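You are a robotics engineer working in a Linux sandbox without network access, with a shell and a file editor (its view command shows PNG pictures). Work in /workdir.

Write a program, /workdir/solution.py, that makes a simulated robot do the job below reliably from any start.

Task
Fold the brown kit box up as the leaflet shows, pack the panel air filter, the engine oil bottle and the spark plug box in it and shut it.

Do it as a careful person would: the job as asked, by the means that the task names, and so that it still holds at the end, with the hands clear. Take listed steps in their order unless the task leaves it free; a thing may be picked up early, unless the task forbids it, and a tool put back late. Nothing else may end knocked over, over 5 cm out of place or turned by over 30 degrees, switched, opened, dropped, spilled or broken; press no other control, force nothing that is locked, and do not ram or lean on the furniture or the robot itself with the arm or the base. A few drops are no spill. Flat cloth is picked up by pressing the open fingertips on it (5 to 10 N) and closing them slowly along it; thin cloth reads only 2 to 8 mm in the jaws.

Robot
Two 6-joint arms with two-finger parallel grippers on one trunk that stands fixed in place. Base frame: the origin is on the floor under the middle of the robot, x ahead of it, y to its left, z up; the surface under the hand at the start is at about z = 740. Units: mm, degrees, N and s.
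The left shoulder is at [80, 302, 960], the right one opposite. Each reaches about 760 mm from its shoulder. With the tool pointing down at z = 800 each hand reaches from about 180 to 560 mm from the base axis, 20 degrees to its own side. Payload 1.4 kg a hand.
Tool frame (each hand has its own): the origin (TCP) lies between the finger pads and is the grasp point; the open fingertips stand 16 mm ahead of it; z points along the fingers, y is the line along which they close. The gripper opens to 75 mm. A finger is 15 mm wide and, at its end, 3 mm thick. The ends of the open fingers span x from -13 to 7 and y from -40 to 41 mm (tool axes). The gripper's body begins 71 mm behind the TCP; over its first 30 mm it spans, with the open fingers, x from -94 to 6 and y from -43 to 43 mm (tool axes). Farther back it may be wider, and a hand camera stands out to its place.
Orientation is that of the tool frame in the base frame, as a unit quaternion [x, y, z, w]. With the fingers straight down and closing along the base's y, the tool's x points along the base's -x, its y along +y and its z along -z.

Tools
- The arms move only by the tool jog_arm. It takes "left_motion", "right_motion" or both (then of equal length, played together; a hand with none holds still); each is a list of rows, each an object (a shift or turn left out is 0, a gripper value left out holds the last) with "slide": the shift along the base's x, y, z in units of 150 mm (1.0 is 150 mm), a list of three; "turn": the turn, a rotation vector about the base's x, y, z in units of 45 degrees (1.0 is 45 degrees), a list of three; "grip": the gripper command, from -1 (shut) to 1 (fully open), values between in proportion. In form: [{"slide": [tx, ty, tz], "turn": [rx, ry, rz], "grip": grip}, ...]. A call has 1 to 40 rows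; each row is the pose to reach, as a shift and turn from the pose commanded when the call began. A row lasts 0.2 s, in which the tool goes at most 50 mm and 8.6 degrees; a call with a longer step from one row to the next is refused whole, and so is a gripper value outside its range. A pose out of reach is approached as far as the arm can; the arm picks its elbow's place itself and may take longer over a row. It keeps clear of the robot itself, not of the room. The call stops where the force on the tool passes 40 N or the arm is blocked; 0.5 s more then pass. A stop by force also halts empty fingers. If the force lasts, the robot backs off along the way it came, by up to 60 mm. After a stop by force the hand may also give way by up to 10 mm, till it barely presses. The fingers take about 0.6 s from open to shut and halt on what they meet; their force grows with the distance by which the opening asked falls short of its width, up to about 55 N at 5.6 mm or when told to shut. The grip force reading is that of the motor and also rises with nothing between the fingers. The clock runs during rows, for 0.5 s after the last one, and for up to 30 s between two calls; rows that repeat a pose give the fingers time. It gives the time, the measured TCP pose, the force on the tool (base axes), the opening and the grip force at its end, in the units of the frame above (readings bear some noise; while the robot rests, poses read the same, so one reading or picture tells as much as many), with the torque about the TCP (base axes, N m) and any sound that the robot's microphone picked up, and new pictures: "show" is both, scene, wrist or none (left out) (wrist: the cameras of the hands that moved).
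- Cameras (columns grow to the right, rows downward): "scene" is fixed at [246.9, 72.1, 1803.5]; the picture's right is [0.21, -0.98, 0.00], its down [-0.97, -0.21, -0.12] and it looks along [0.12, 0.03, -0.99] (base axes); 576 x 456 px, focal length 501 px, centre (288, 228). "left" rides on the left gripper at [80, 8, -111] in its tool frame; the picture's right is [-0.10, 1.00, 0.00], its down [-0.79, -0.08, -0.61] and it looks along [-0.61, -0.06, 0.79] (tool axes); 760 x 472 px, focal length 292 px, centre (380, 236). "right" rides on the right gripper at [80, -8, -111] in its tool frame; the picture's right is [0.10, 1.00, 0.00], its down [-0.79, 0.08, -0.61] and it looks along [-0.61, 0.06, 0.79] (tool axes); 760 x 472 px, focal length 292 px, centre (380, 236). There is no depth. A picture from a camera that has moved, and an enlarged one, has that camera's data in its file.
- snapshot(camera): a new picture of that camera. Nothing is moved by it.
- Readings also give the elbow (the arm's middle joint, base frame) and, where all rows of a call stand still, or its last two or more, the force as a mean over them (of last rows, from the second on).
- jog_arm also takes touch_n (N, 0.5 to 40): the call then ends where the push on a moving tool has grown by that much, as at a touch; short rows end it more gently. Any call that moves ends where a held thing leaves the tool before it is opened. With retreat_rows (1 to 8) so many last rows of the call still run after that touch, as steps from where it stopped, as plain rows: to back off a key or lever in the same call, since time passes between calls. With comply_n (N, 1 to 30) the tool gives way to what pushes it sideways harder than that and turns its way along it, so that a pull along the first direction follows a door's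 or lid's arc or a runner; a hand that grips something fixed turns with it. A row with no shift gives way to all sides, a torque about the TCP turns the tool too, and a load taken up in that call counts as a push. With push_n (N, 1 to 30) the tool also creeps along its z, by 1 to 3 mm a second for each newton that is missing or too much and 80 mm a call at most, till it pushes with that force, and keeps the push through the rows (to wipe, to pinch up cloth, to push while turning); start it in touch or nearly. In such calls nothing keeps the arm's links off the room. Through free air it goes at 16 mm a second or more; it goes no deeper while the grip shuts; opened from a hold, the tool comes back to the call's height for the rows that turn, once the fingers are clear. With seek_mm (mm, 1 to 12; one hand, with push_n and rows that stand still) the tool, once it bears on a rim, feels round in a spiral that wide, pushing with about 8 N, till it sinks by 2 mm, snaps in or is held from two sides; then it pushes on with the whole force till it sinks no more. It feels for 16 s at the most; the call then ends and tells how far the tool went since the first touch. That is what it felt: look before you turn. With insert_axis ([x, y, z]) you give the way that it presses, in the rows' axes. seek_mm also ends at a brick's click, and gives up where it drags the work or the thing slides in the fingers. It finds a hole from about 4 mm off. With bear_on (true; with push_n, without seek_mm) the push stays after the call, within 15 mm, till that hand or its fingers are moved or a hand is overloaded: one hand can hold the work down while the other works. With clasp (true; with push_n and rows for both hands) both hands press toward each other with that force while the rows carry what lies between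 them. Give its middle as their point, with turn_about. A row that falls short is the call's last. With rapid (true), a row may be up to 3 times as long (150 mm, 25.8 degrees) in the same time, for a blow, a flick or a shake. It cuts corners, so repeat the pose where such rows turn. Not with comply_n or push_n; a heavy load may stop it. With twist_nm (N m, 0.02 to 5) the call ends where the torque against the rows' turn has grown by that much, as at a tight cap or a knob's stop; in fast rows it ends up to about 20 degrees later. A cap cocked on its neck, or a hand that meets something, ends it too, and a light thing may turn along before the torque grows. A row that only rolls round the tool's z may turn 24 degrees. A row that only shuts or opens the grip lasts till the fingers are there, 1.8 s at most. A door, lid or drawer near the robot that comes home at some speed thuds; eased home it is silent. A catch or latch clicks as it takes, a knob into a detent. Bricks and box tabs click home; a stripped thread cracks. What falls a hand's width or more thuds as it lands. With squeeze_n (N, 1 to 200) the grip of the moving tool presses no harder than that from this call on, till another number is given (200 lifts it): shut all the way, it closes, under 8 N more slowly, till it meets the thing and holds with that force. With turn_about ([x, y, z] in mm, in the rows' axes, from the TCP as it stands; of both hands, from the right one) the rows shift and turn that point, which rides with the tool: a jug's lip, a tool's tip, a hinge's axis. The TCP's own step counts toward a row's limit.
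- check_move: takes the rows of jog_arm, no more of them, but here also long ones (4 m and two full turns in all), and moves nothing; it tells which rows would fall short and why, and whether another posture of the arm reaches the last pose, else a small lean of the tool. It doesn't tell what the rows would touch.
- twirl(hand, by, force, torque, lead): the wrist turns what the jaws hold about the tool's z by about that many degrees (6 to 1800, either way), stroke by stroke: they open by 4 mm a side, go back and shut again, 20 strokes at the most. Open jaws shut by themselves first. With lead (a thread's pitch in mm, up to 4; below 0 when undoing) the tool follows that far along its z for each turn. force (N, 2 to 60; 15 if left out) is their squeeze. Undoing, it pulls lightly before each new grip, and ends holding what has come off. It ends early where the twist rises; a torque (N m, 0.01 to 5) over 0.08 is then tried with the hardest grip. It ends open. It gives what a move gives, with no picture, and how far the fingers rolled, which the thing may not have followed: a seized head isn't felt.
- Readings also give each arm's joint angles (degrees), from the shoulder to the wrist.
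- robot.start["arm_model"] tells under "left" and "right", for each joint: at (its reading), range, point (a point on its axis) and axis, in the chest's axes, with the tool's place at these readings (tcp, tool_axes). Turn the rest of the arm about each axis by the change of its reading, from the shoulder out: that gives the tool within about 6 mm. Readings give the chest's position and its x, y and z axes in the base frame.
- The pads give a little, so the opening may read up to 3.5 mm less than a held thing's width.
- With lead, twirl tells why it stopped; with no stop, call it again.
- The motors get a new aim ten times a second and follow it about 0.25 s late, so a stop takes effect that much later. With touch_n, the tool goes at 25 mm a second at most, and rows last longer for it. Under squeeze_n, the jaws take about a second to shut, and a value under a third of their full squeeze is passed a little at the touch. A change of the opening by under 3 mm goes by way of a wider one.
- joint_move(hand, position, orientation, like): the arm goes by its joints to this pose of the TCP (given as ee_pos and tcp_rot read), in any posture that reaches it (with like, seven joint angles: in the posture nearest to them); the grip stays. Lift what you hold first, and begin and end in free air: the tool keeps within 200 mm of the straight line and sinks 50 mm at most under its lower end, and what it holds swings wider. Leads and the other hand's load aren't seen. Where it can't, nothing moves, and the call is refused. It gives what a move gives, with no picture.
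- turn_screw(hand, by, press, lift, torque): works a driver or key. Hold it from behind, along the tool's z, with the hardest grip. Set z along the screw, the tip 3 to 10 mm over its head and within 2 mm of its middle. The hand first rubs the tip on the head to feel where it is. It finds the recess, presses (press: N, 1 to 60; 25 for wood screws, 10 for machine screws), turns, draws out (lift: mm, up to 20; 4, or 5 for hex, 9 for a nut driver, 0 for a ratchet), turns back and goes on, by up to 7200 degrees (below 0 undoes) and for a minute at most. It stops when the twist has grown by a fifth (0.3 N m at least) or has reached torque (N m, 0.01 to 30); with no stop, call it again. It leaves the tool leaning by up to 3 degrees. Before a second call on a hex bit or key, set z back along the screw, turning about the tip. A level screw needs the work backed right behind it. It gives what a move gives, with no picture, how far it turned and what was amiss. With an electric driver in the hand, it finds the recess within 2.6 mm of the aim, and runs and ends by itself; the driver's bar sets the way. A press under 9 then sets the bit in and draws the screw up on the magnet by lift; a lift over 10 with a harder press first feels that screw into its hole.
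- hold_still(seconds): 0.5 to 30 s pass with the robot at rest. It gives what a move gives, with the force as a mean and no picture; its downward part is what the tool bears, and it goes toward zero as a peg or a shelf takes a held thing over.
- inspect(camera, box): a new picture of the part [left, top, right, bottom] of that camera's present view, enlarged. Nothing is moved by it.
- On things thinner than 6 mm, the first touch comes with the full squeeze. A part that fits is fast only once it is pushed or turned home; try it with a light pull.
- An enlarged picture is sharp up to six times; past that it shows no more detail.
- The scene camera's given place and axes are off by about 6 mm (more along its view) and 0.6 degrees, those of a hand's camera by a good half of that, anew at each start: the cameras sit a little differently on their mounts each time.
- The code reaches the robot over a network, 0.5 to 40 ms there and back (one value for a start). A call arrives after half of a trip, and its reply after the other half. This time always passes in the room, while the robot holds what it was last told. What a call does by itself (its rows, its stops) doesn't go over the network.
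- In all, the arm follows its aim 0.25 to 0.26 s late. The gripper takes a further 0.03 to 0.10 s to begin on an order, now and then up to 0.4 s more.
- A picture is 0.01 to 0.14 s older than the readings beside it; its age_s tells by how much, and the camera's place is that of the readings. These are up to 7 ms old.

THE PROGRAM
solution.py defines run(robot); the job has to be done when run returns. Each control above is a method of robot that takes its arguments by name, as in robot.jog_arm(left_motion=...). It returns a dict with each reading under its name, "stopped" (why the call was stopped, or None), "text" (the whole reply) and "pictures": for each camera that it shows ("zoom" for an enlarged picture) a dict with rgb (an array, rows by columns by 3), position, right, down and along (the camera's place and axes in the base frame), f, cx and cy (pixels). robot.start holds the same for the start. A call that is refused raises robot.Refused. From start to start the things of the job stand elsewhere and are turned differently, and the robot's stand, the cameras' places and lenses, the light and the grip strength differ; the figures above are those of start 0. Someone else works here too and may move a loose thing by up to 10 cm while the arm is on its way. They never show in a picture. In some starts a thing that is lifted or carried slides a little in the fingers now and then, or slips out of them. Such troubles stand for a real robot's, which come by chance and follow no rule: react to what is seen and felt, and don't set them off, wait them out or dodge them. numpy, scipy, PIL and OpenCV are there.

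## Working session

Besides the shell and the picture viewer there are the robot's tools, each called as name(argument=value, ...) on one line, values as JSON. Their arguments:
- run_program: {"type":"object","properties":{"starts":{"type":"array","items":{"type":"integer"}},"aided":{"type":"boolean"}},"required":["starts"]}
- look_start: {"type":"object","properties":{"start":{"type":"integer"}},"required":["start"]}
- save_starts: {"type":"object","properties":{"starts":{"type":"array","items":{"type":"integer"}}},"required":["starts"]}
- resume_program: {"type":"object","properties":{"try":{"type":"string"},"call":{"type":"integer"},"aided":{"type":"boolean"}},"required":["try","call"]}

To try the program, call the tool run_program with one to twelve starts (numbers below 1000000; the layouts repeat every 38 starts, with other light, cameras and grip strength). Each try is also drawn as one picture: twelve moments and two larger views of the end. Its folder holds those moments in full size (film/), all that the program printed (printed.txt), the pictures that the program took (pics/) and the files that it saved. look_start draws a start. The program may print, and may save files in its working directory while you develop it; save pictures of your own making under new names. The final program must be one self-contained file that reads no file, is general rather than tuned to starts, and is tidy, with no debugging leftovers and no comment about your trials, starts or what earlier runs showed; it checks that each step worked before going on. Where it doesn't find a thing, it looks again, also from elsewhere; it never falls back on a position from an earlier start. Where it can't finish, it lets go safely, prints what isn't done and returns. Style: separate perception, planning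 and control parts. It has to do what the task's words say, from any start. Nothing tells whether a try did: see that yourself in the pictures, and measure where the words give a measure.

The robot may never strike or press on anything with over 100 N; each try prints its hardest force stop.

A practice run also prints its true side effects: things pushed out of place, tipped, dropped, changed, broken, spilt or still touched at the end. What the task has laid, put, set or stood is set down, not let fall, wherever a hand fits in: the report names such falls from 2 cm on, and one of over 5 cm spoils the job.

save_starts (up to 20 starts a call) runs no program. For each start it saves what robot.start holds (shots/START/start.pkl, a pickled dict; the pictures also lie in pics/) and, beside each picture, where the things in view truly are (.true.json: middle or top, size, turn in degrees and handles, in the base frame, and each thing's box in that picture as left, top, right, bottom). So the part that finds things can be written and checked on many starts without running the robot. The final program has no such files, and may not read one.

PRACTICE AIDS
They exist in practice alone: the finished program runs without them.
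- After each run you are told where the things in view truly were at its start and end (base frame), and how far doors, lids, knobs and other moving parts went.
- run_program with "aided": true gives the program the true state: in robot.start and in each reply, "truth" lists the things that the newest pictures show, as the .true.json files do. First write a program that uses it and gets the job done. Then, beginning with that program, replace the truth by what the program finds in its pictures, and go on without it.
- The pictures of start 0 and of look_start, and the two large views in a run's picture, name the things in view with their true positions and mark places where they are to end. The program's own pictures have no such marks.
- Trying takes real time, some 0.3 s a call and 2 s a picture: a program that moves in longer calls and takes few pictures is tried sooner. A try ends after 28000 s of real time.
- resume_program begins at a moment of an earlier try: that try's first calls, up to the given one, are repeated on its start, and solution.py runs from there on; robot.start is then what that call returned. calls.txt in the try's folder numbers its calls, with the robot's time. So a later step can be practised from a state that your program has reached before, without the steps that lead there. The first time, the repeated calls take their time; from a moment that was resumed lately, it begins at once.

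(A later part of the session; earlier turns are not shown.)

View /workdir/tmp/mont.png

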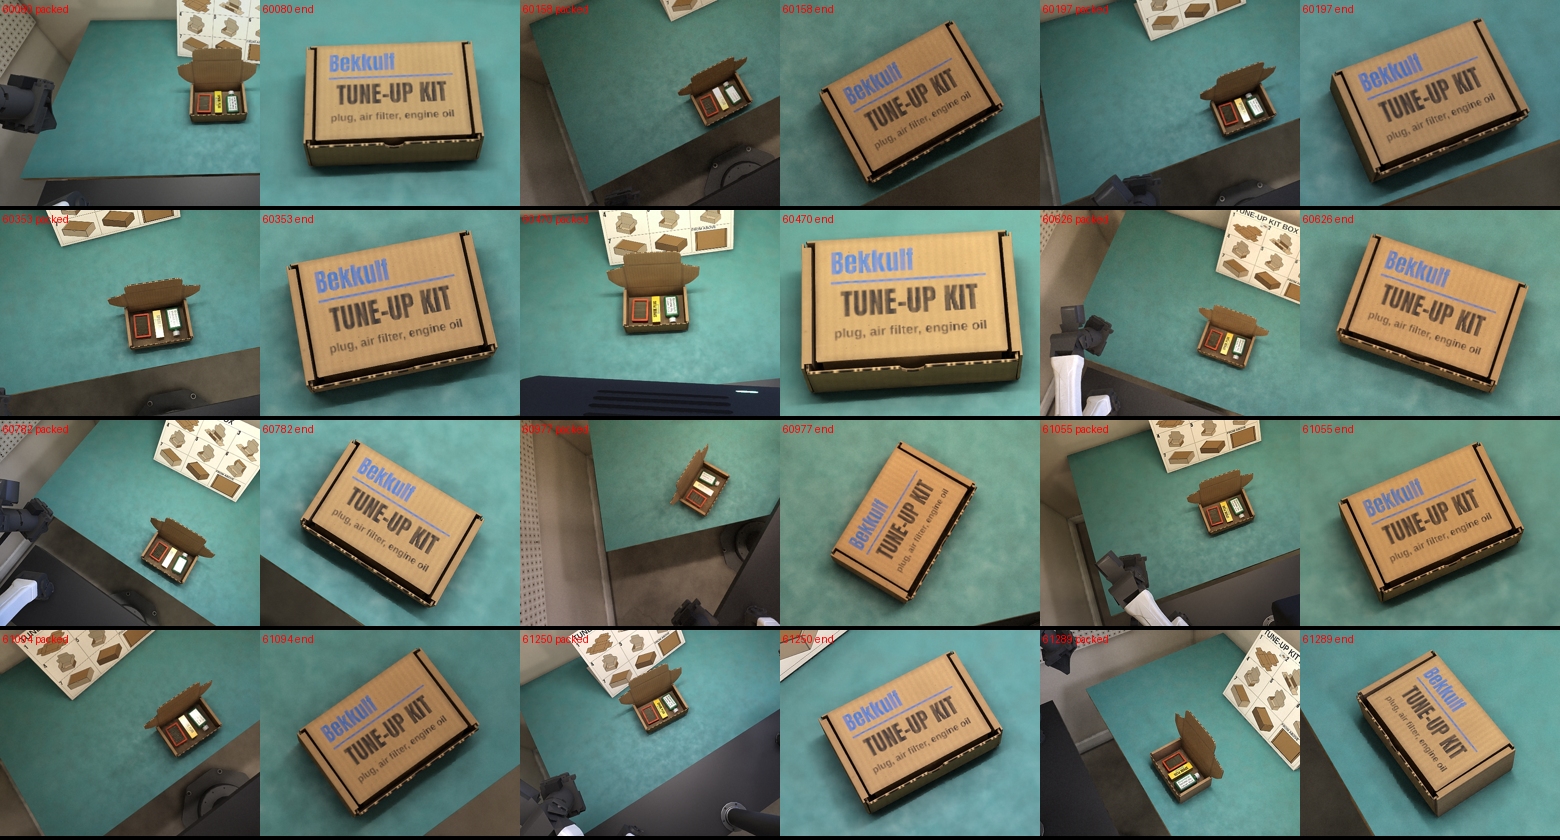

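View /workdir/runs/143_start61094/film.png

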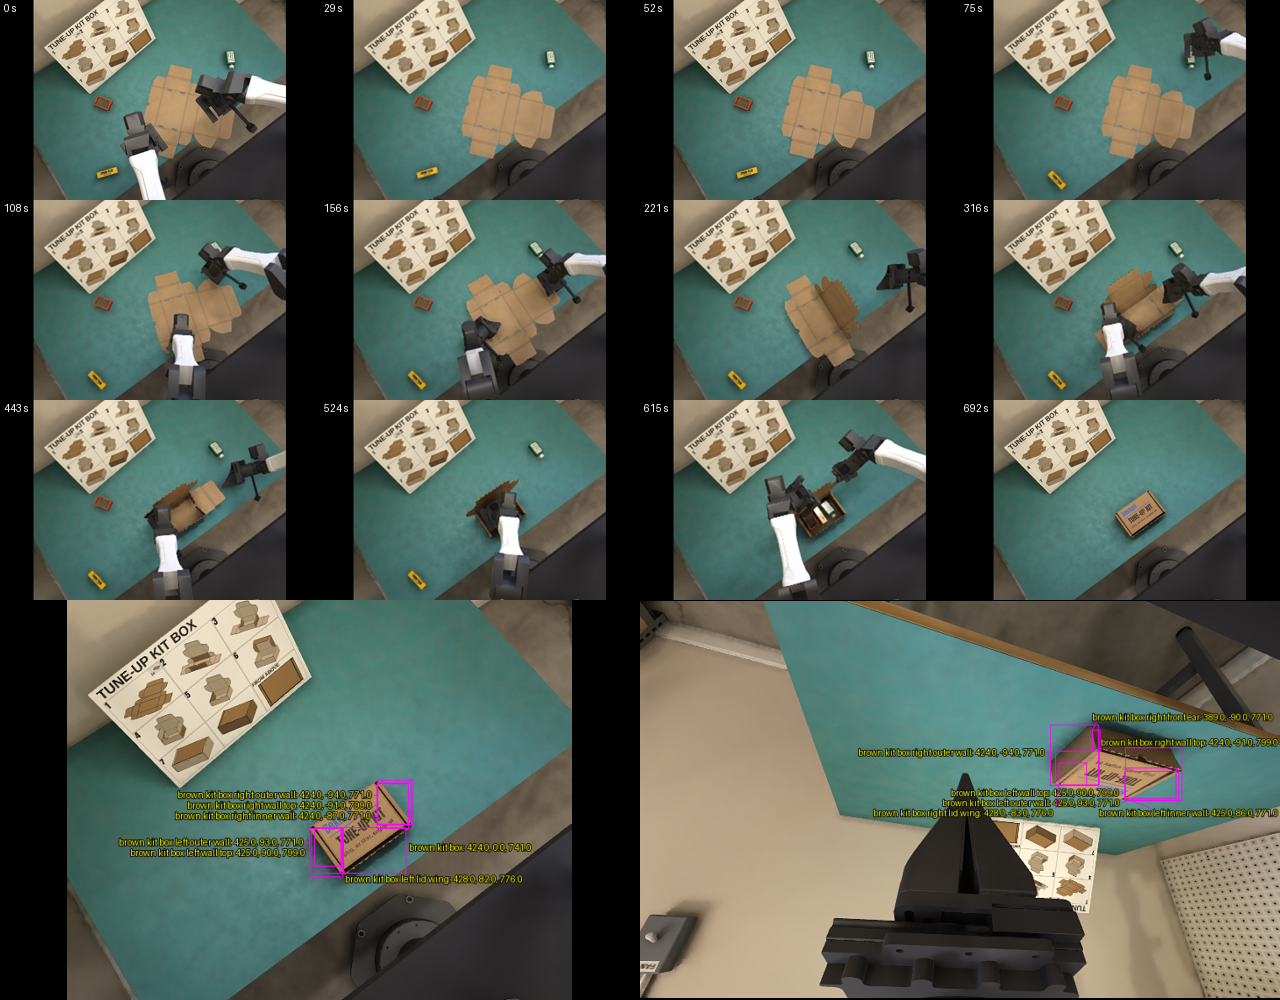

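run_program(starts=[60509,60548,60587,60665,60704,60743,60821,60860,60938,61133,61211,61445])

```text
start 60509: the program ran to its end; ended at 728 s after 515 calls; force stops 2, the hardest at 43 N; side effects: none; picture: runs/144_start60509/film.png
truly, at the start (base frame, mm): brown kit box middle [381.0, -143.0, 741.0], turned -4.0 degrees; panel air filter middle [515.0, 244.0, 750.0], turned 90.0 degrees; brown kit box inside top [381.0, -139.0, 743.0], turned -4.0 degrees; engine oil bottle middle [468.0, -388.0, 752.0], turned -52.0 degrees; spark plug box middle [311.0, 236.0, 752.0], turned 70.0 degrees; brown kit box front wall middle [375.0, -230.0, 741.0], turned to 0.0 degrees (shut 90.0, open 0.0); brown kit box left lid wing middle [290.0, 40.0, 741.0], turned to 0.0 degrees (shut 90.0, open 0.0); brown kit box tuck flap middle [399.0, 114.0, 741.0], turned to -0.0 degrees (shut 90.0, open 0.0); brown kit box left front ear middle [259.0, -221.0, 741.0], turned to -0.0 degrees (shut 90.0, open 0.0); brown kit box left outer wall middle [259.0, -134.0, 741.0], turned to -0.0 degrees (shut 90.0, open 0.0); brown kit box lid middle [393.0, 31.0, 741.0], turned to -0.0 degrees (shut 90.0, open 0.0); brown kit box left wall top middle [227.0, -132.0, 741.0], turned to -0.0 degrees (shut 90.0, open 0.0); brown kit box back wall middle [387.0, -55.0, 741.0], turned to -0.0 degrees (shut 90.0, open 0.0); brown kit box right front ear middle [491.0, -238.0, 741.0], turned to -0.0 degrees (shut 90.0, open 0.0); brown kit box right outer wall middle [503.0, -152.0, 741.0], turned to -0.0 degrees (shut 90.0, open 0.0); brown kit box left back ear middle [271.0, -48.0, 741.0], turned to 0.0 degrees (shut 90.0, open 0.0)
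truly, at the end (base frame, mm): brown kit box middle [424.0, 1.0, 741.0], turned -89.0 degrees; engine oil bottle middle [428.0, -47.0, 755.0], turned 3.0 degrees; spark plug box middle [426.0, 1.0, 755.0], turned 1.0 degrees; brown kit box left wall top middle [422.0, 91.0, 799.0], turned to 91.3 degrees (shut 90.0, open 0.0); brown kit box left front ear middle [387.0, 90.0, 772.0], turned to 89.5 degrees (shut 90.0, open 0.0); brown kit box right front ear middle [389.0, -90.0, 772.0], turned to 89.5 degrees (shut 90.0, open 0.0); brown kit box right wall top middle [425.0, -90.0, 799.0], turned to 92.6 degrees (shut 90.0, open 0.0); brown kit box left outer wall middle [422.0, 94.0, 771.0], turned to 89.5 degrees (shut 90.0, open 0.0); brown kit box left inner wall middle [422.0, 87.0, 771.0], turned to 88.0 degrees (shut 90.0, open 0.0); brown kit box right outer wall middle [425.0, -93.0, 771.0], turned to 89.5 degrees (shut 90.0, open 0.0); brown kit box left lid wing middle [427.0, 83.0, 776.0], turned to 88.9 degrees (shut 90.0, open 0.0); brown kit box right inner wall middle [425.0, -86.0, 771.0], turned to 86.7 degrees (shut 90.0, open 0.0); brown kit box right lid wing middle [429.0, -82.0, 776.0], turned to 88.9 degrees (shut 90.0, open 0.0)
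truly, parts that move: brown kit box front wall turns from 90 (shut) to 0 (open) degrees: 0 at the start, 0 to 141.5 on the way, 84.7 at the end; brown kit box left lid wing turns from 90 (shut) to 0 (open) degrees: 0 at the start, -0.3 to 96.7 on the way, 88.9 at the end; brown kit box tuck flap turns from 90 (shut) to 0 (open) degrees: -0 at the start, -1.3 to 105.7 on the way, 83.4 at the end; brown kit box left front ear turns from 90 (shut) to 0 (open) degrees: -0 at the start, -14 to 172 on the way, 89.5 at the end; brown kit box left outer wall turns from 90 (shut) to 0 (open) degrees: -0 at the start, -0 to 90.8 on the way, 89.5 at the end; brown kit box lid turns from 90 (shut) to 0 (open) degrees: -0 at the start, -28.8 to 95.6 on the way, 95.5 at the end; brown kit box left wall top turns from 90 (shut) to 0 (open) degrees: -0 at the start, -0 to 93.4 on the way, 91.3 at the end; brown kit box back wall turns from 90 (shut) to 0 (open) degrees: -0 at the start, -0.1 to 140.1 on the way, 86.8 at the end
Trying to pack the panel air filter: the left hand missed the panel air filter
The box is folded, packed and shut.

start 60548: the program ran to its end; ended at 685 s after 500 calls; force stops 0; side effects: none; picture: runs/144_start60548/film.png
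truly, at the start (base frame, mm): brown kit box middle [386.0, 91.0, 741.0], turned 119.0 degrees; panel air filter middle [497.0, 335.0, 750.0], turned 177.0 degrees; brown kit box inside top [382.0, 89.0, 743.0], turned 119.0 degrees; engine oil bottle middle [344.0, -247.0, 752.0], turned 4.0 degrees; spark plug box middle [272.0, 364.0, 752.0], turned 95.0 degrees; brown kit box left lid wing middle [282.0, -85.0, 741.0], turned to 0.0 degrees (shut 90.0, open 0.0); brown kit box lid middle [233.0, 6.0, 741.0], turned to -0.0 degrees (shut 90.0, open 0.0); brown kit box left back ear middle [366.0, -53.0, 741.0], turned to 0.0 degrees (shut 90.0, open 0.0); brown kit box back wall middle [309.0, 48.0, 741.0], turned to -0.0 degrees (shut 90.0, open 0.0); brown kit box tuck flap middle [161.0, -34.0, 741.0], turned to -0.0 degrees (shut 90.0, open 0.0); brown kit box right lid wing middle [182.0, 96.0, 741.0], turned to 0.0 degrees (shut 90.0, open 0.0); brown kit box left outer wall middle [445.0, -16.0, 741.0], turned to -0.0 degrees (shut 90.0, open 0.0); brown kit box right wall top middle [311.0, 226.0, 741.0], turned to 0.0 degrees (shut 90.0, open 0.0); brown kit box right inner wall middle [295.0, 254.0, 741.0], turned to 0.0 degrees (shut 90.0, open 0.0); brown kit box right outer wall middle [326.0, 198.0, 741.0], turned to -0.0 degrees (shut 90.0, open 0.0); brown kit box left wall top middle [461.0, -45.0, 741.0], turned to 0.0 degrees (shut 90.0, open 0.0)
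truly, at the end (base frame, mm): brown kit box middle [430.0, -3.0, 741.0], turned -88.0 degrees; engine oil bottle middle [433.0, -54.0, 755.0], turned 5.0 degrees; spark plug box middle [432.0, -4.0, 755.0], turned 2.0 degrees; brown kit box right front ear middle [399.0, -95.0, 771.0], turned to 89.5 degrees (shut 90.0, open 0.0); brown kit box right wall top middle [434.0, -93.0, 799.0], turned to 92.5 degrees (shut 90.0, open 0.0); brown kit box left wall top middle [426.0, 87.0, 799.0], turned to 93.5 degrees (shut 90.0, open 0.0); brown kit box left front ear middle [391.0, 85.0, 771.0], turned to 89.5 degrees (shut 90.0, open 0.0); brown kit box right outer wall middle [434.0, -97.0, 771.0], turned to 89.5 degrees (shut 90.0, open 0.0); brown kit box left outer wall middle [426.0, 90.0, 771.0], turned to 89.5 degrees (shut 90.0, open 0.0); brown kit box right inner wall middle [434.0, -90.0, 771.0], turned to 86.8 degrees (shut 90.0, open 0.0); brown kit box left inner wall middle [427.0, 83.0, 771.0], turned to 85.8 degrees (shut 90.0, open 0.0); brown kit box right lid wing middle [438.0, -85.0, 776.0], turned to 88.9 degrees (shut 90.0, open 0.0); brown kit box left lid wing middle [431.0, 79.0, 776.0], turned to 88.9 degrees (shut 90.0, open 0.0); brown kit box front wall middle [369.0, -6.0, 770.0], turned to 85.5 degrees (shut 90.0, open 0.0)
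truly, parts that move: brown kit box left lid wing turns from 90 (shut) to 0 (open) degrees: 0 at the start, 0 to 89.8 on the way, 88.9 at the end; brown kit box lid turns from 90 (shut) to 0 (open) degrees: -0 at the start, -26.2 to 95.7 on the way, 95.7 at the end; brown kit box left back ear turns from 90 (shut) to 0 (open) degrees: 0 at the start, -4.2 to 170.9 on the way, 89.5 at the end; brown kit box back wall turns from 90 (shut) to 0 (open) degrees: -0 at the start, -0 to 138.8 on the way, 86.6 at the end; brown kit box tuck flap turns from 90 (shut) to 0 (open) degrees: -0 at the start, -1.2 to 103.2 on the way, 83.2 at the end; brown kit box right lid wing turns from 90 (shut) to 0 (open) degrees: 0 at the start, -0.7 to 97.7 on the way, 88.9 at the end; brown kit box left outer wall turns from 90 (shut) to 0 (open) degrees: -0 at the start, -0 to 90.8 on the way, 89.5 at the end; brown kit box right wall top turns from 90 (shut) to 0 (open) degrees: 0 at the start, 0 to 97.6 on the way, 92.5 at the end
The box is folded, packed and shut.

start 60587: the program ran to its end; ended at 693 s after 508 calls; force stops 2, the hardest at 42 N; side effects: none; picture: runs/144_start60587/film.png
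truly, at the start (base frame, mm): brown kit box middle [469.0, -19.0, 741.0], turned -164.0 degrees; panel air filter middle [485.0, 219.0, 750.0], turned -152.0 degrees; brown kit box inside top [470.0, -23.0, 743.0], turned -164.0 degrees; engine oil bottle middle [410.0, -314.0, 752.0], turned 89.0 degrees; spark plug box middle [561.0, 361.0, 752.0], turned -83.0 degrees; brown kit box right inner wall middle [289.0, -69.0, 741.0], turned to 0.0 degrees (shut 90.0, open 0.0); brown kit box right wall top middle [319.0, -61.0, 741.0], turned to 0.0 degrees (shut 90.0, open 0.0); brown kit box right outer wall middle [351.0, -52.0, 741.0], turned to -0.0 degrees (shut 90.0, open 0.0); brown kit box right front ear middle [333.0, 33.0, 741.0], turned to -0.0 degrees (shut 90.0, open 0.0); brown kit box right back ear middle [380.0, -134.0, 741.0], turned to 0.0 degrees (shut 90.0, open 0.0); brown kit box right lid wing middle [416.0, -216.0, 741.0], turned to 0.0 degrees (shut 90.0, open 0.0); brown kit box front wall middle [445.0, 66.0, 741.0], turned to 0.0 degrees (shut 90.0, open 0.0); brown kit box back wall middle [492.0, -104.0, 741.0], turned to -0.0 degrees (shut 90.0, open 0.0); brown kit box lid middle [516.0, -187.0, 741.0], turned to -0.0 degrees (shut 90.0, open 0.0); brown kit box left front ear middle [557.0, 96.0, 741.0], turned to -0.0 degrees (shut 90.0, open 0.0); brown kit box left outer wall middle [586.0, 14.0, 741.0], turned to -0.0 degrees (shut 90.0, open 0.0)
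truly, at the end (base frame, mm): brown kit box middle [424.0, 2.0, 741.0], turned -89.0 degrees; engine oil bottle middle [429.0, -47.0, 755.0], turned 3.0 degrees; spark plug box middle [425.0, 1.0, 755.0], turned 1.0 degrees; brown kit box left wall top middle [423.0, 92.0, 799.0], turned to 92.4 degrees (shut 90.0, open 0.0); brown kit box left front ear middle [387.0, 92.0, 771.0], turned to 89.5 degrees (shut 90.0, open 0.0); brown kit box right wall top middle [425.0, -88.0, 799.0], turned to 92.7 degrees (shut 90.0, open 0.0); brown kit box right front ear middle [389.0, -88.0, 771.0], turned to 89.5 degrees (shut 90.0, open 0.0); brown kit box left outer wall middle [423.0, 96.0, 771.0], turned to 89.5 degrees (shut 90.0, open 0.0); brown kit box left inner wall middle [423.0, 89.0, 771.0], turned to 86.9 degrees (shut 90.0, open 0.0); brown kit box left lid wing middle [426.0, 85.0, 776.0], turned to 88.9 degrees (shut 90.0, open 0.0); brown kit box right outer wall middle [425.0, -91.0, 771.0], turned to 89.5 degrees (shut 90.0, open 0.0); brown kit box right inner wall middle [425.0, -84.0, 771.0], turned to 86.6 degrees (shut 90.0, open 0.0); brown kit box right lid wing middle [428.0, -80.0, 776.0], turned to 88.9 degrees (shut 90.0, open 0.0); brown kit box right back ear middle [459.0, -88.0, 770.0], turned to 89.5 degrees (shut 90.0, open 0.0)
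truly, parts that move: brown kit box right inner wall turns from 90 (shut) to 0 (open) degrees: 0 at the start, 0 to 111.1 on the way, 86.6 at the end; brown kit box right wall top turns from 90 (shut) to 0 (open) degrees: 0 at the start, 0 to 98.6 on the way, 92.7 at the end; brown kit box right outer wall turns from 90 (shut) to 0 (open) degrees: -0 at the start, -0 to 90.7 on the way, 89.5 at the end; brown kit box right front ear turns from 90 (shut) to 0 (open) degrees: -0 at the start, -14.2 to 172 on the way, 89.5 at the end; brown kit box right back ear turns from 90 (shut) to 0 (open) degrees: 0 at the start, -6.8 to 172 on the way, 89.5 at the end; brown kit box right lid wing turns from 90 (shut) to 0 (open) degrees: 0 at the start, -0.1 to 94.3 on the way, 88.9 at the end; brown kit box front wall turns from 90 (shut) to 0 (open) degrees: 0 at the start, 0 to 141.6 on the way, 84.7 at the end; brown kit box back wall turns from 90 (shut) to 0 (open) degrees: -0 at the start, -0 to 138.8 on the way, 88.2 at the end
Trying to pack the spark plug box: stopped in row 12 (left hand): the held thing left the tool; the commanded pose is now the measured one
The box is folded, packed and shut.

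start 60665: the program ran to its end; ended at 731 s after 531 calls; force stops 2, the hardest at 46 N; side effects: none; picture: runs/144_start60665/film.png
truly, at the start (base frame, mm): brown kit box middle [374.0, -10.0, 741.0], turned -64.0 degrees; panel air filter middle [529.0, 340.0, 750.0], turned 96.0 degrees; brown kit box inside top [378.0, -9.0, 743.0], turned -64.0 degrees; engine oil bottle middle [402.0, -300.0, 752.0], turned 126.0 degrees; spark plug box middle [422.0, 408.0, 752.0], turned -166.0 degrees; brown kit box front wall middle [296.0, -49.0, 741.0], turned to 0.0 degrees (shut 90.0, open 0.0); brown kit box left inner wall middle [292.0, 157.0, 741.0], turned to 0.0 degrees (shut 90.0, open 0.0); brown kit box left wall top middle [306.0, 129.0, 741.0], turned to 0.0 degrees (shut 90.0, open 0.0); brown kit box left front ear middle [245.0, 55.0, 741.0], turned to -0.0 degrees (shut 90.0, open 0.0); brown kit box left outer wall middle [320.0, 100.0, 741.0], turned to -0.0 degrees (shut 90.0, open 0.0); brown kit box right front ear middle [348.0, -153.0, 741.0], turned to -0.0 degrees (shut 90.0, open 0.0); brown kit box left back ear middle [401.0, 132.0, 741.0], turned to 0.0 degrees (shut 90.0, open 0.0); brown kit box right outer wall middle [429.0, -120.0, 741.0], turned to -0.0 degrees (shut 90.0, open 0.0); brown kit box right wall top middle [443.0, -149.0, 741.0], turned to 0.0 degrees (shut 90.0, open 0.0); brown kit box back wall middle [454.0, 29.0, 741.0], turned to -0.0 degrees (shut 90.0, open 0.0); brown kit box left lid wing middle [486.0, 160.0, 741.0], turned to 0.0 degrees (shut 90.0, open 0.0)
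truly, at the end (base frame, mm): brown kit box middle [425.0, -1.0, 741.0], turned -90.0 degrees; engine oil bottle middle [426.0, -51.0, 755.0], turned -177.0 degrees; spark plug box middle [427.0, -1.0, 755.0], turned 179.0 degrees; brown kit box right wall top middle [424.0, -91.0, 799.0], turned to 92.6 degrees (shut 90.0, open 0.0); brown kit box right front ear middle [389.0, -91.0, 771.0], turned to 89.5 degrees (shut 90.0, open 0.0); brown kit box left wall top middle [425.0, 90.0, 799.0], turned to 93.6 degrees (shut 90.0, open 0.0); brown kit box left front ear middle [390.0, 90.0, 771.0], turned to 89.5 degrees (shut 90.0, open 0.0); brown kit box right outer wall middle [424.0, -94.0, 771.0], turned to 89.5 degrees (shut 90.0, open 0.0); brown kit box left outer wall middle [425.0, 93.0, 771.0], turned to 89.5 degrees (shut 90.0, open 0.0); brown kit box right inner wall middle [424.0, -87.0, 771.0], turned to 86.7 degrees (shut 90.0, open 0.0); brown kit box right lid wing middle [427.0, -83.0, 776.0], turned to 88.9 degrees (shut 90.0, open 0.0); brown kit box left inner wall middle [425.0, 86.0, 771.0], turned to 85.7 degrees (shut 90.0, open 0.0); brown kit box left lid wing middle [428.0, 82.0, 776.0], turned to 88.9 degrees (shut 90.0, open 0.0)
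truly, parts that move: brown kit box front wall turns from 90 (shut) to 0 (open) degrees: 0 at the start, 0 to 142.9 on the way, 84.9 at the end; brown kit box left inner wall turns from 90 (shut) to 0 (open) degrees: 0 at the start, -0.1 to 108.2 on the way, 85.7 at the end; brown kit box left wall top turns from 90 (shut) to 0 (open) degrees: 0 at the start, 0 to 97.7 on the way, 93.6 at the end; brown kit box left front ear turns from 90 (shut) to 0 (open) degrees: -0 at the start, -18.5 to 172 on the way, 89.5 at the end; brown kit box left outer wall turns from 90 (shut) to 0 (open) degrees: -0 at the start, -0 to 90.8 on the way, 89.5 at the end; brown kit box right front ear turns from 90 (shut) to 0 (open) degrees: -0 at the start, -18.5 to 172 on the way, 89.5 at the end; brown kit box left back ear turns from 90 (shut) to 0 (open) degrees: 0 at the start, -4.1 to 170.1 on the way, 89.5 at the end; brown kit box right outer wall turns from 90 (shut) to 0 (open) degrees: -0 at the start, -0 to 90.7 on the way, 89.5 at the end
The box is folded, packed and shut.

start 60704: the program ran to its end; ended at 805 s after 583 calls; force stops 3, the hardest at 46 N; side effects: none; picture: runs/144_start60704/film.png
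truly, at the start (base frame, mm): brown kit box middle [253.0, -5.0, 741.0], turned -81.0 degrees; panel air filter middle [394.0, 252.0, 750.0], turned -98.0 degrees; brown kit box inside top [257.0, -4.0, 743.0], turned -81.0 degrees; engine oil bottle middle [339.0, -368.0, 752.0], turned 71.0 degrees; spark plug box middle [292.0, 254.0, 752.0], turned -62.0 degrees; brown kit box right back ear middle [357.0, -105.0, 741.0], turned to 0.0 degrees (shut 90.0, open 0.0); brown kit box right outer wall middle [273.0, -126.0, 741.0], turned to -0.0 degrees (shut 90.0, open 0.0); brown kit box left back ear middle [320.0, 124.0, 741.0], turned to 0.0 degrees (shut 90.0, open 0.0); brown kit box right wall top middle [278.0, -158.0, 741.0], turned to 0.0 degrees (shut 90.0, open 0.0); brown kit box back wall middle [340.0, 9.0, 741.0], turned to -0.0 degrees (shut 90.0, open 0.0); brown kit box left lid wing middle [409.0, 125.0, 741.0], turned to 0.0 degrees (shut 90.0, open 0.0); brown kit box right inner wall middle [283.0, -189.0, 741.0], turned to 0.0 degrees (shut 90.0, open 0.0); brown kit box right lid wing middle [443.0, -79.0, 741.0], turned to 0.0 degrees (shut 90.0, open 0.0); brown kit box left inner wall middle [223.0, 179.0, 741.0], turned to 0.0 degrees (shut 90.0, open 0.0); brown kit box left wall top middle [228.0, 148.0, 741.0], turned to 0.0 degrees (shut 90.0, open 0.0); brown kit box left outer wall middle [233.0, 116.0, 741.0], turned to -0.0 degrees (shut 90.0, open 0.0)
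truly, at the end (base frame, mm): brown kit box middle [435.0, 0.0, 741.0], turned -89.0 degrees; engine oil bottle middle [441.0, -49.0, 755.0], turned 4.0 degrees; spark plug box middle [439.0, -1.0, 755.0], turned 1.0 degrees; brown kit box right front ear middle [402.0, -91.0, 771.0], turned to 89.5 degrees (shut 90.0, open 0.0); brown kit box right wall top middle [437.0, -90.0, 799.0], turned to 92.6 degrees (shut 90.0, open 0.0); brown kit box left wall top middle [433.0, 90.0, 799.0], turned to 93.5 degrees (shut 90.0, open 0.0); brown kit box left front ear middle [398.0, 89.0, 771.0], turned to 89.5 degrees (shut 90.0, open 0.0); brown kit box right outer wall middle [437.0, -93.0, 771.0], turned to 89.5 degrees (shut 90.0, open 0.0); brown kit box left outer wall middle [433.0, 94.0, 771.0], turned to 89.5 degrees (shut 90.0, open 0.0); brown kit box right inner wall middle [437.0, -86.0, 771.0], turned to 86.7 degrees (shut 90.0, open 0.0); brown kit box right lid wing middle [440.0, -82.0, 776.0], turned to 88.9 degrees (shut 90.0, open 0.0); brown kit box left inner wall middle [433.0, 87.0, 771.0], turned to 85.8 degrees (shut 90.0, open 0.0); brown kit box left lid wing middle [436.0, 83.0, 776.0], turned to 88.9 degrees (shut 90.0, open 0.0)
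truly, parts that move: brown kit box right back ear turns from 90 (shut) to 0 (open) degrees: 0 at the start, -7.8 to 171.8 on the way, 89.5 at the end; brown kit box right outer wall turns from 90 (shut) to 0 (open) degrees: -0 at the start, -0 to 90.7 on the way, 89.5 at the end; brown kit box left back ear turns from 90 (shut) to 0 (open) degrees: 0 at the start, -5.3 to 171.5 on the way, 89.5 at the end; brown kit box right wall top turns from 90 (shut) to 0 (open) degrees: 0 at the start, 0 to 98.2 on the way, 92.6 at the end; brown kit box back wall turns from 90 (shut) to 0 (open) degrees: -0 at the start, -0.1 to 139.5 on the way, 88.2 at the end; brown kit box left lid wing turns from 90 (shut) to 0 (open) degrees: 0 at the start, 0 to 90.6 on the way, 88.9 at the end; brown kit box right inner wall turns from 90 (shut) to 0 (open) degrees: 0 at the start, 0 to 111.6 on the way, 86.7 at the end; brown kit box right lid wing turns from 90 (shut) to 0 (open) degrees: 0 at the start, 0 to 95.1 on the way, 88.9 at the end
Trying to slide the blank between the hands: stopped in row 3 (left hand): the force on the tool passed its limit at 43 N (the readings are from after the stop); the commanded pose is now the measured one
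The box is folded, packed and shut.

start 60743: the program ran to its end; ended at 697 s after 504 calls; force stops 0; side effects: none; picture: runs/144_start60743/film.png
truly, at the start (base frame, mm): brown kit box middle [384.0, -169.0, 741.0], turned 83.0 degrees; panel air filter middle [436.0, 116.0, 750.0], turned 34.0 degrees; brown kit box inside top [380.0, -168.0, 743.0], turned 83.0 degrees; engine oil bottle middle [469.0, -471.0, 752.0], turned 62.0 degrees; spark plug box middle [335.0, 245.0, 752.0], turned 48.0 degrees; brown kit box left back ear middle [283.0, -273.0, 741.0], turned to 0.0 degrees (shut 90.0, open 0.0); brown kit box left outer wall middle [368.0, -290.0, 741.0], turned to -0.0 degrees (shut 90.0, open 0.0); brown kit box back wall middle [296.0, -158.0, 741.0], turned to -0.0 degrees (shut 90.0, open 0.0); brown kit box left wall top middle [364.0, -323.0, 741.0], turned to 0.0 degrees (shut 90.0, open 0.0); brown kit box left lid wing middle [196.0, -249.0, 741.0], turned to 0.0 degrees (shut 90.0, open 0.0); brown kit box left inner wall middle [360.0, -354.0, 741.0], turned to 0.0 degrees (shut 90.0, open 0.0); brown kit box lid middle [211.0, -147.0, 741.0], turned to -0.0 degrees (shut 90.0, open 0.0); brown kit box right back ear middle [312.0, -43.0, 741.0], turned to 0.0 degrees (shut 90.0, open 0.0); brown kit box right lid wing middle [223.0, -44.0, 741.0], turned to 0.0 degrees (shut 90.0, open 0.0); brown kit box left front ear middle [455.0, -295.0, 741.0], turned to -0.0 degrees (shut 90.0, open 0.0); brown kit box front wall middle [471.0, -180.0, 741.0], turned to 0.0 degrees (shut 90.0, open 0.0)
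truly, at the end (base frame, mm): brown kit box middle [423.0, -1.0, 741.0], turned -88.0 degrees; engine oil bottle middle [428.0, -49.0, 755.0], turned 5.0 degrees; spark plug box middle [425.0, -2.0, 755.0], turned 2.0 degrees; brown kit box left wall top middle [421.0, 90.0, 799.0], turned to 93.6 degrees (shut 90.0, open 0.0); brown kit box right front ear middle [390.0, -92.0, 771.0], turned to 89.5 degrees (shut 90.0, open 0.0); brown kit box left front ear middle [385.0, 88.0, 771.0], turned to 89.5 degrees (shut 90.0, open 0.0); brown kit box right wall top middle [426.0, -91.0, 799.0], turned to 92.8 degrees (shut 90.0, open 0.0); brown kit box left outer wall middle [421.0, 93.0, 771.0], turned to 89.5 degrees (shut 90.0, open 0.0); brown kit box right outer wall middle [426.0, -94.0, 771.0], turned to 89.5 degrees (shut 90.0, open 0.0); brown kit box left inner wall middle [421.0, 86.0, 771.0], turned to 85.7 degrees (shut 90.0, open 0.0); brown kit box left lid wing middle [424.0, 82.0, 776.0], turned to 88.9 degrees (shut 90.0, open 0.0); brown kit box right inner wall middle [426.0, -87.0, 771.0], turned to 86.5 degrees (shut 90.0, open 0.0); brown kit box right lid wing middle [429.0, -83.0, 776.0], turned to 88.9 degrees (shut 90.0, open 0.0)
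truly, parts that move: brown kit box left back ear turns from 90 (shut) to 0 (open) degrees: 0 at the start, -2.9 to 170 on the way, 89.5 at the end; brown kit box left outer wall turns from 90 (shut) to 0 (open) degrees: -0 at the start, -0 to 90.7 on the way, 89.5 at the end; brown kit box back wall turns from 90 (shut) to 0 (open) degrees: -0 at the start, -0 to 140.4 on the way, 88.3 at the end; brown kit box left wall top turns from 90 (shut) to 0 (open) degrees: 0 at the start, 0 to 98.2 on the way, 93.6 at the end; brown kit box left lid wing turns from 90 (shut) to 0 (open) degrees: 0 at the start, 0 to 94.5 on the way, 88.9 at the end; brown kit box left inner wall turns from 90 (shut) to 0 (open) degrees: 0 at the start, 0 to 111.7 on the way, 85.7 at the end; brown kit box lid turns from 90 (shut) to 0 (open) degrees: -0 at the start, -26.6 to 94.1 on the way, 94 at the end; brown kit box right back ear turns from 90 (shut) to 0 (open) degrees: 0 at the start, -10.1 to 169.7 on the way, 89.5 at the end
The box is folded, packed and shut.

start 60821: the program ran to its end; ended at 625 s after 442 calls; force stops 1, the hardest at 41 N; side effects: none; picture: runs/144_start60821/film.png
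truly, at the start (base frame, mm): brown kit box middle [500.0, 77.0, 741.0], turned 169.0 degrees; panel air filter middle [545.0, 303.0, 750.0], turned 151.0 degrees; brown kit box inside top [499.0, 73.0, 743.0], turned 169.0 degrees; engine oil bottle middle [602.0, -311.0, 752.0], turned -121.0 degrees; spark plug box middle [386.0, 291.0, 752.0], turned -95.0 degrees; brown kit box right lid wing middle [364.0, -75.0, 741.0], turned to 0.0 degrees (shut 90.0, open 0.0); brown kit box right back ear middle [369.0, 15.0, 741.0], turned to 0.0 degrees (shut 90.0, open 0.0); brown kit box right front ear middle [403.0, 185.0, 741.0], turned to -0.0 degrees (shut 90.0, open 0.0); brown kit box right inner wall middle [317.0, 114.0, 741.0], turned to 0.0 degrees (shut 90.0, open 0.0); brown kit box right wall top middle [348.0, 108.0, 741.0], turned to 0.0 degrees (shut 90.0, open 0.0); brown kit box right outer wall middle [380.0, 101.0, 741.0], turned to -0.0 degrees (shut 90.0, open 0.0); brown kit box lid middle [465.0, -94.0, 741.0], turned to -0.0 degrees (shut 90.0, open 0.0); brown kit box tuck flap middle [449.0, -175.0, 741.0], turned to -0.0 degrees (shut 90.0, open 0.0); brown kit box back wall middle [482.0, -9.0, 741.0], turned to -0.0 degrees (shut 90.0, open 0.0); brown kit box front wall middle [517.0, 163.0, 741.0], turned to 0.0 degrees (shut 90.0, open 0.0); brown kit box left lid wing middle [566.0, -115.0, 741.0], turned to 0.0 degrees (shut 90.0, open 0.0)
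truly, at the end (base frame, mm): brown kit box middle [417.0, -3.0, 741.0], turned -90.0 degrees; engine oil bottle middle [420.0, -52.0, 755.0], turned -178.0 degrees; spark plug box middle [419.0, -5.0, 755.0], turned -180.0 degrees; brown kit box right wall top middle [417.0, -93.0, 799.0], turned to 93.0 degrees (shut 90.0, open 0.0); brown kit box left wall top middle [417.0, 87.0, 800.0], turned to 89.0 degrees (shut 90.0, open 0.0); brown kit box right front ear middle [381.0, -93.0, 771.0], turned to 89.5 degrees (shut 90.0, open 0.0); brown kit box left front ear middle [382.0, 87.0, 771.0], turned to 89.5 degrees (shut 90.0, open 0.0); brown kit box right outer wall middle [417.0, -97.0, 771.0], turned to 89.5 degrees (shut 90.0, open 0.0); brown kit box left outer wall middle [417.0, 90.0, 771.0], turned to 89.5 degrees (shut 90.0, open 0.0); brown kit box right inner wall middle [417.0, -90.0, 771.0], turned to 86.3 degrees (shut 90.0, open 0.0); brown kit box left inner wall middle [417.0, 83.0, 771.0], turned to 90.3 degrees (shut 90.0, open 0.0); brown kit box right lid wing middle [419.0, -86.0, 776.0], turned to 88.9 degrees (shut 90.0, open 0.0); brown kit box left lid wing middle [419.0, 79.0, 776.0], turned to 88.9 degrees (shut 90.0, open 0.0)
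truly, parts that move: brown kit box right lid wing turns from 90 (shut) to 0 (open) degrees: 0 at the start, -0.2 to 93.1 on the way, 88.9 at the end; brown kit box right back ear turns from 90 (shut) to 0 (open) degrees: 0 at the start, -8.5 to 172 on the way, 89.5 at the end; brown kit box right front ear turns from 90 (shut) to 0 (open) degrees: -0 at the start, -11.1 to 172 on the way, 89.5 at the end; brown kit box right inner wall turns from 90 (shut) to 0 (open) degrees: 0 at the start, 0 to 111.1 on the way, 86.3 at the end; brown kit box right wall top turns from 90 (shut) to 0 (open) degrees: 0 at the start, 0 to 94.9 on the way, 93 at the end; brown kit box right outer wall turns from 90 (shut) to 0 (open) degrees: -0 at the start, -0 to 90.7 on the way, 89.5 at the end; brown kit box lid turns from 90 (shut) to 0 (open) degrees: -0 at the start, -27.8 to 93.3 on the way, 93.3 at the end; brown kit box tuck flap turns from 90 (shut) to 0 (open) degrees: -0 at the start, -1.3 to 106 on the way, 85.9 at the end
The box is folded, packed and shut.

start 60860: the program ran to its end; ended at 701 s after 504 calls; force stops 2, the hardest at 44 N; side effects: none; picture: runs/144_start60860/film.png
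truly, at the start (base frame, mm): brown kit box middle [483.0, -96.0, 741.0], turned 43.0 degrees; panel air filter middle [329.0, 290.0, 750.0], turned 93.0 degrees; brown kit box inside top [480.0, -93.0, 743.0], turned 43.0 degrees; engine oil bottle middle [542.0, -378.0, 752.0], turned -58.0 degrees; spark plug box middle [575.0, 349.0, 752.0], turned 77.0 degrees; brown kit box left wall top middle [369.0, -201.0, 741.0], turned to 0.0 degrees (shut 90.0, open 0.0); brown kit box left inner wall middle [346.0, -223.0, 741.0], turned to 0.0 degrees (shut 90.0, open 0.0); brown kit box left outer wall middle [393.0, -179.0, 741.0], turned to -0.0 degrees (shut 90.0, open 0.0); brown kit box left back ear middle [339.0, -111.0, 741.0], turned to 0.0 degrees (shut 90.0, open 0.0); brown kit box tuck flap middle [308.0, 93.0, 741.0], turned to -0.0 degrees (shut 90.0, open 0.0); brown kit box left front ear middle [457.0, -238.0, 741.0], turned to -0.0 degrees (shut 90.0, open 0.0); brown kit box right lid wing middle [439.0, 103.0, 741.0], turned to 0.0 degrees (shut 90.0, open 0.0); brown kit box lid middle [364.0, 32.0, 741.0], turned to -0.0 degrees (shut 90.0, open 0.0); brown kit box left lid wing middle [287.0, -37.0, 741.0], turned to 0.0 degrees (shut 90.0, open 0.0); brown kit box back wall middle [423.0, -31.0, 741.0], turned to -0.0 degrees (shut 90.0, open 0.0); brown kit box front wall middle [542.0, -160.0, 741.0], turned to 0.0 degrees (shut 90.0, open 0.0)
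truly, at the end (base frame, mm): brown kit box middle [436.0, -5.0, 741.0], turned -89.0 degrees; engine oil bottle middle [437.0, -54.0, 755.0], turned 4.0 degrees; spark plug box middle [434.0, -5.0, 755.0], turned 1.0 degrees; brown kit box right front ear middle [402.0, -96.0, 771.0], turned to 89.5 degrees (shut 90.0, open 0.0); brown kit box right wall top middle [438.0, -95.0, 799.0], turned to 92.6 degrees (shut 90.0, open 0.0); brown kit box left wall top middle [434.0, 85.0, 799.0], turned to 93.1 degrees (shut 90.0, open 0.0); brown kit box left front ear middle [398.0, 84.0, 771.0], turned to 89.5 degrees (shut 90.0, open 0.0); brown kit box right outer wall middle [438.0, -99.0, 771.0], turned to 89.5 degrees (shut 90.0, open 0.0); brown kit box left outer wall middle [434.0, 88.0, 771.0], turned to 89.5 degrees (shut 90.0, open 0.0); brown kit box right inner wall middle [438.0, -92.0, 771.0], turned to 86.7 degrees (shut 90.0, open 0.0); brown kit box right lid wing middle [441.0, -88.0, 776.0], turned to 88.9 degrees (shut 90.0, open 0.0); brown kit box left inner wall middle [434.0, 81.0, 771.0], turned to 86.3 degrees (shut 90.0, open 0.0); brown kit box left lid wing middle [437.0, 77.0, 776.0], turned to 88.8 degrees (shut 90.0, open 0.0)
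truly, parts that move: brown kit box left wall top turns from 90 (shut) to 0 (open) degrees: 0 at the start, 0 to 94.9 on the way, 93.1 at the end; brown kit box left inner wall turns from 90 (shut) to 0 (open) degrees: 0 at the start, 0 to 111.7 on the way, 86.3 at the end; brown kit box left outer wall turns from 90 (shut) to 0 (open) degrees: -0 at the start, -0 to 90.8 on the way, 89.5 at the end; brown kit box left back ear turns from 90 (shut) to 0 (open) degrees: 0 at the start, -3.8 to 172 on the way, 89.5 at the end; brown kit box tuck flap turns from 90 (shut) to 0 (open) degrees: -0 at the start, -1.2 to 108 on the way, 84.9 at the end; brown kit box left front ear turns from 90 (shut) to 0 (open) degrees: -0 at the start, -14 to 172 on the way, 89.5 at the end; brown kit box right lid wing turns from 90 (shut) to 0 (open) degrees: 0 at the start, -0.4 to 99.9 on the way, 88.9 at the end; brown kit box lid turns from 90 (shut) to 0 (open) degrees: -0 at the start, -27.1 to 94.2 on the way, 94.2 at the end
The box is folded, packed and shut.

start 60938: the program ran to its end; ended at 665 s after 484 calls; force stops 2, the hardest at 41 N; side effects: none; picture: runs/144_start60938/film.png
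truly, at the start (base frame, mm): brown kit box middle [434.0, 23.0, 741.0], turned 121.0 degrees; panel air filter middle [576.0, 286.0, 750.0], turned 122.0 degrees; brown kit box inside top [430.0, 21.0, 743.0], turned 121.0 degrees; engine oil bottle middle [384.0, -390.0, 752.0], turned 139.0 degrees; spark plug box middle [524.0, 413.0, 752.0], turned -174.0 degrees; brown kit box left lid wing middle [336.0, -156.0, 741.0], turned to 0.0 degrees (shut 90.0, open 0.0); brown kit box lid middle [284.0, -67.0, 741.0], turned to -0.0 degrees (shut 90.0, open 0.0); brown kit box tuck flap middle [213.0, -109.0, 741.0], turned to -0.0 degrees (shut 90.0, open 0.0); brown kit box back wall middle [358.0, -23.0, 741.0], turned to -0.0 degrees (shut 90.0, open 0.0); brown kit box left back ear middle [419.0, -121.0, 741.0], turned to 0.0 degrees (shut 90.0, open 0.0); brown kit box right wall top middle [354.0, 156.0, 741.0], turned to 0.0 degrees (shut 90.0, open 0.0); brown kit box right inner wall middle [338.0, 183.0, 741.0], turned to 0.0 degrees (shut 90.0, open 0.0); brown kit box right back ear middle [300.0, 78.0, 741.0], turned to 0.0 degrees (shut 90.0, open 0.0); brown kit box right outer wall middle [371.0, 128.0, 741.0], turned to -0.0 degrees (shut 90.0, open 0.0); brown kit box right lid wing middle [230.0, 21.0, 741.0], turned to 0.0 degrees (shut 90.0, open 0.0); brown kit box left outer wall middle [497.0, -82.0, 741.0], turned to -0.0 degrees (shut 90.0, open 0.0)
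truly, at the end (base frame, mm): brown kit box middle [417.0, -1.0, 741.0], turned -89.0 degrees; engine oil bottle middle [423.0, -52.0, 755.0], turned -175.0 degrees; spark plug box middle [420.0, -3.0, 755.0], turned -179.0 degrees; brown kit box right front ear middle [384.0, -92.0, 772.0], turned to 89.5 degrees (shut 90.0, open 0.0); brown kit box right wall top middle [419.0, -91.0, 799.0], turned to 92.7 degrees (shut 90.0, open 0.0); brown kit box left wall top middle [416.0, 89.0, 799.0], turned to 91.1 degrees (shut 90.0, open 0.0); brown kit box left front ear middle [380.0, 88.0, 772.0], turned to 89.5 degrees (shut 90.0, open 0.0); brown kit box right outer wall middle [419.0, -95.0, 771.0], turned to 89.5 degrees (shut 90.0, open 0.0); brown kit box left outer wall middle [415.0, 92.0, 771.0], turned to 89.5 degrees (shut 90.0, open 0.0); brown kit box right inner wall middle [419.0, -87.0, 771.0], turned to 86.6 degrees (shut 90.0, open 0.0); brown kit box right lid wing middle [423.0, -83.0, 776.0], turned to 88.9 degrees (shut 90.0, open 0.0); brown kit box left inner wall middle [416.0, 85.0, 771.0], turned to 88.2 degrees (shut 90.0, open 0.0); brown kit box left lid wing middle [419.0, 81.0, 776.0], turned to 88.9 degrees (shut 90.0, open 0.0)
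truly, parts that move: brown kit box left lid wing turns from 90 (shut) to 0 (open) degrees: 0 at the start, -0.2 to 91.5 on the way, 88.9 at the end; brown kit box lid turns from 90 (shut) to 0 (open) degrees: -0 at the start, -27 to 94.6 on the way, 94.5 at the end; brown kit box tuck flap turns from 90 (shut) to 0 (open) degrees: -0 at the start, -1.1 to 107.4 on the way, 84.5 at the end; brown kit box back wall turns from 90 (shut) to 0 (open) degrees: -0 at the start, -0 to 140.2 on the way, 87.8 at the end; brown kit box left back ear turns from 90 (shut) to 0 (open) degrees: 0 at the start, -3.6 to 170.4 on the way, 89.5 at the end; brown kit box right wall top turns from 90 (shut) to 0 (open) degrees: 0 at the start, 0 to 94.8 on the way, 92.7 at the end; brown kit box right inner wall turns from 90 (shut) to 0 (open) degrees: 0 at the start, 0 to 111.4 on the way, 86.6 at the end; brown kit box right back ear turns from 90 (shut) to 0 (open) degrees: 0 at the start, -9.9 to 168.7 on the way, 89.5 at the end
The box is folded, packed and shut.

start 61133: the program ran to its end; ended at 750 s after 539 calls; force stops 1, the hardest at 40 N; side effects: none; picture: runs/144_start61133/film.png
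truly, at the start (base frame, mm): brown kit box middle [475.0, -73.0, 741.0], turned 50.0 degrees; panel air filter middle [337.0, 267.0, 750.0], turned -117.0 degrees; brown kit box inside top [472.0, -70.0, 743.0], turned 50.0 degrees; engine oil bottle middle [259.0, -371.0, 752.0], turned -69.0 degrees; spark plug box middle [505.0, 257.0, 752.0], turned 142.0 degrees; brown kit box left wall top middle [375.0, -191.0, 741.0], turned to 0.0 degrees (shut 90.0, open 0.0); brown kit box tuck flap middle [279.0, 94.0, 741.0], turned to -0.0 degrees (shut 90.0, open 0.0); brown kit box left inner wall middle [355.0, -215.0, 741.0], turned to 0.0 degrees (shut 90.0, open 0.0); brown kit box left outer wall middle [396.0, -166.0, 741.0], turned to -0.0 degrees (shut 90.0, open 0.0); brown kit box left back ear middle [334.0, -105.0, 741.0], turned to 0.0 degrees (shut 90.0, open 0.0); brown kit box lid middle [342.0, 40.0, 741.0], turned to -0.0 degrees (shut 90.0, open 0.0); brown kit box right lid wing middle [408.0, 120.0, 741.0], turned to 0.0 degrees (shut 90.0, open 0.0); brown kit box left front ear middle [467.0, -217.0, 741.0], turned to -0.0 degrees (shut 90.0, open 0.0); brown kit box left lid wing middle [275.0, -38.0, 741.0], turned to 0.0 degrees (shut 90.0, open 0.0); brown kit box back wall middle [408.0, -16.0, 741.0], turned to -0.0 degrees (shut 90.0, open 0.0); brown kit box right back ear middle [484.0, 72.0, 741.0], turned to 0.0 degrees (shut 90.0, open 0.0)
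truly, at the end (base frame, mm): brown kit box middle [420.0, -4.0, 741.0], turned -87.0 degrees; engine oil bottle middle [426.0, -56.0, 755.0], turned 7.0 degrees; spark plug box middle [421.0, -6.0, 755.0], turned -177.0 degrees; brown kit box left wall top middle [416.0, 87.0, 799.0], turned to 93.5 degrees (shut 90.0, open 0.0); brown kit box right front ear middle [389.0, -95.0, 771.0], turned to 89.5 degrees (shut 90.0, open 0.0); brown kit box right wall top middle [424.0, -94.0, 799.0], turned to 92.6 degrees (shut 90.0, open 0.0); brown kit box left front ear middle [380.0, 85.0, 771.0], turned to 89.5 degrees (shut 90.0, open 0.0); brown kit box left outer wall middle [416.0, 90.0, 771.0], turned to 89.5 degrees (shut 90.0, open 0.0); brown kit box right outer wall middle [425.0, -97.0, 771.0], turned to 89.5 degrees (shut 90.0, open 0.0); brown kit box left inner wall middle [416.0, 83.0, 771.0], turned to 85.8 degrees (shut 90.0, open 0.0); brown kit box right inner wall middle [424.0, -90.0, 771.0], turned to 86.7 degrees (shut 90.0, open 0.0); brown kit box left lid wing middle [419.0, 79.0, 776.0], turned to 88.9 degrees (shut 90.0, open 0.0); brown kit box right lid wing middle [427.0, -86.0, 776.0], turned to 88.9 degrees (shut 90.0, open 0.0)
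truly, parts that move: brown kit box left wall top turns from 90 (shut) to 0 (open) degrees: 0 at the start, 0 to 94.7 on the way, 93.5 at the end; brown kit box tuck flap turns from 90 (shut) to 0 (open) degrees: -0 at the start, -1.1 to 105.5 on the way, 84.7 at the end; brown kit box left inner wall turns from 90 (shut) to 0 (open) degrees: 0 at the start, 0 to 111.3 on the way, 85.8 at the end; brown kit box left outer wall turns from 90 (shut) to 0 (open) degrees: -0 at the start, -0 to 90.8 on the way, 89.5 at the end; brown kit box left back ear turns from 90 (shut) to 0 (open) degrees: 0 at the start, -3.4 to 170.2 on the way, 89.5 at the end; brown kit box lid turns from 90 (shut) to 0 (open) degrees: -0 at the start, -26.7 to 94.4 on the way, 94.4 at the end; brown kit box right lid wing turns from 90 (shut) to 0 (open) degrees: 0 at the start, 0 to 97.1 on the way, 88.9 at the end; brown kit box left front ear turns from 90 (shut) to 0 (open) degrees: -0 at the start, -14.5 to 172 on the way, 89.5 at the end
Trying to move the engine oil bottle aside: stopped in row 2 (right hand): the held thing left the tool; the commanded pose is now the measured one
The box is folded, packed and shut.

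start 61211: the program ran to its end; ended at 715 s after 521 calls; force stops 0; side effects: none; picture: runs/144_start61211/film.png
truly, at the start (base frame, mm): brown kit box middle [382.0, 48.0, 741.0], turned -114.0 degrees; panel air filter middle [502.0, 385.0, 750.0], turned -24.0 degrees; brown kit box inside top [386.0, 46.0, 743.0], turned -114.0 degrees; engine oil bottle middle [481.0, -242.0, 752.0], turned -108.0 degrees; spark plug box middle [293.0, 289.0, 752.0], turned 144.0 degrees; brown kit box left front ear middle [350.0, 189.0, 741.0], turned to -0.0 degrees (shut 90.0, open 0.0); brown kit box left outer wall middle [432.0, 159.0, 741.0], turned to -0.0 degrees (shut 90.0, open 0.0); brown kit box right front ear middle [255.0, -23.0, 741.0], turned to -0.0 degrees (shut 90.0, open 0.0); brown kit box left wall top middle [445.0, 189.0, 741.0], turned to 0.0 degrees (shut 90.0, open 0.0); brown kit box right outer wall middle [332.0, -64.0, 741.0], turned to -0.0 degrees (shut 90.0, open 0.0); brown kit box left inner wall middle [458.0, 218.0, 741.0], turned to 0.0 degrees (shut 90.0, open 0.0); brown kit box front wall middle [302.0, 83.0, 741.0], turned to 0.0 degrees (shut 90.0, open 0.0); brown kit box right wall top middle [318.0, -94.0, 741.0], turned to 0.0 degrees (shut 90.0, open 0.0); brown kit box right inner wall middle [305.0, -123.0, 741.0], turned to 0.0 degrees (shut 90.0, open 0.0); brown kit box right back ear middle [413.0, -94.0, 741.0], turned to 0.0 degrees (shut 90.0, open 0.0); brown kit box left back ear middle [509.0, 118.0, 741.0], turned to 0.0 degrees (shut 90.0, open 0.0)
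truly, at the end (base frame, mm): brown kit box middle [425.0, -3.0, 741.0], turned -91.0 degrees; engine oil bottle middle [427.0, -54.0, 755.0], turned -178.0 degrees; spark plug box middle [428.0, -5.0, 755.0], turned 178.0 degrees; brown kit box right wall top middle [422.0, -93.0, 799.0], turned to 93.2 degrees (shut 90.0, open 0.0); brown kit box right front ear middle [387.0, -92.0, 771.0], turned to 89.5 degrees (shut 90.0, open 0.0); brown kit box left front ear middle [392.0, 88.0, 771.0], turned to 89.5 degrees (shut 90.0, open 0.0); brown kit box left wall top middle [427.0, 88.0, 799.0], turned to 93.7 degrees (shut 90.0, open 0.0); brown kit box right outer wall middle [422.0, -96.0, 771.0], turned to 89.5 degrees (shut 90.0, open 0.0); brown kit box left outer wall middle [427.0, 91.0, 771.0], turned to 89.5 degrees (shut 90.0, open 0.0); brown kit box right inner wall middle [423.0, -89.0, 771.0], turned to 86.1 degrees (shut 90.0, open 0.0); brown kit box right lid wing middle [425.0, -85.0, 776.0], turned to 88.9 degrees (shut 90.0, open 0.0); brown kit box left inner wall middle [427.0, 84.0, 771.0], turned to 85.6 degrees (shut 90.0, open 0.0); brown kit box left lid wing middle [429.0, 80.0, 776.0], turned to 88.9 degrees (shut 90.0, open 0.0)
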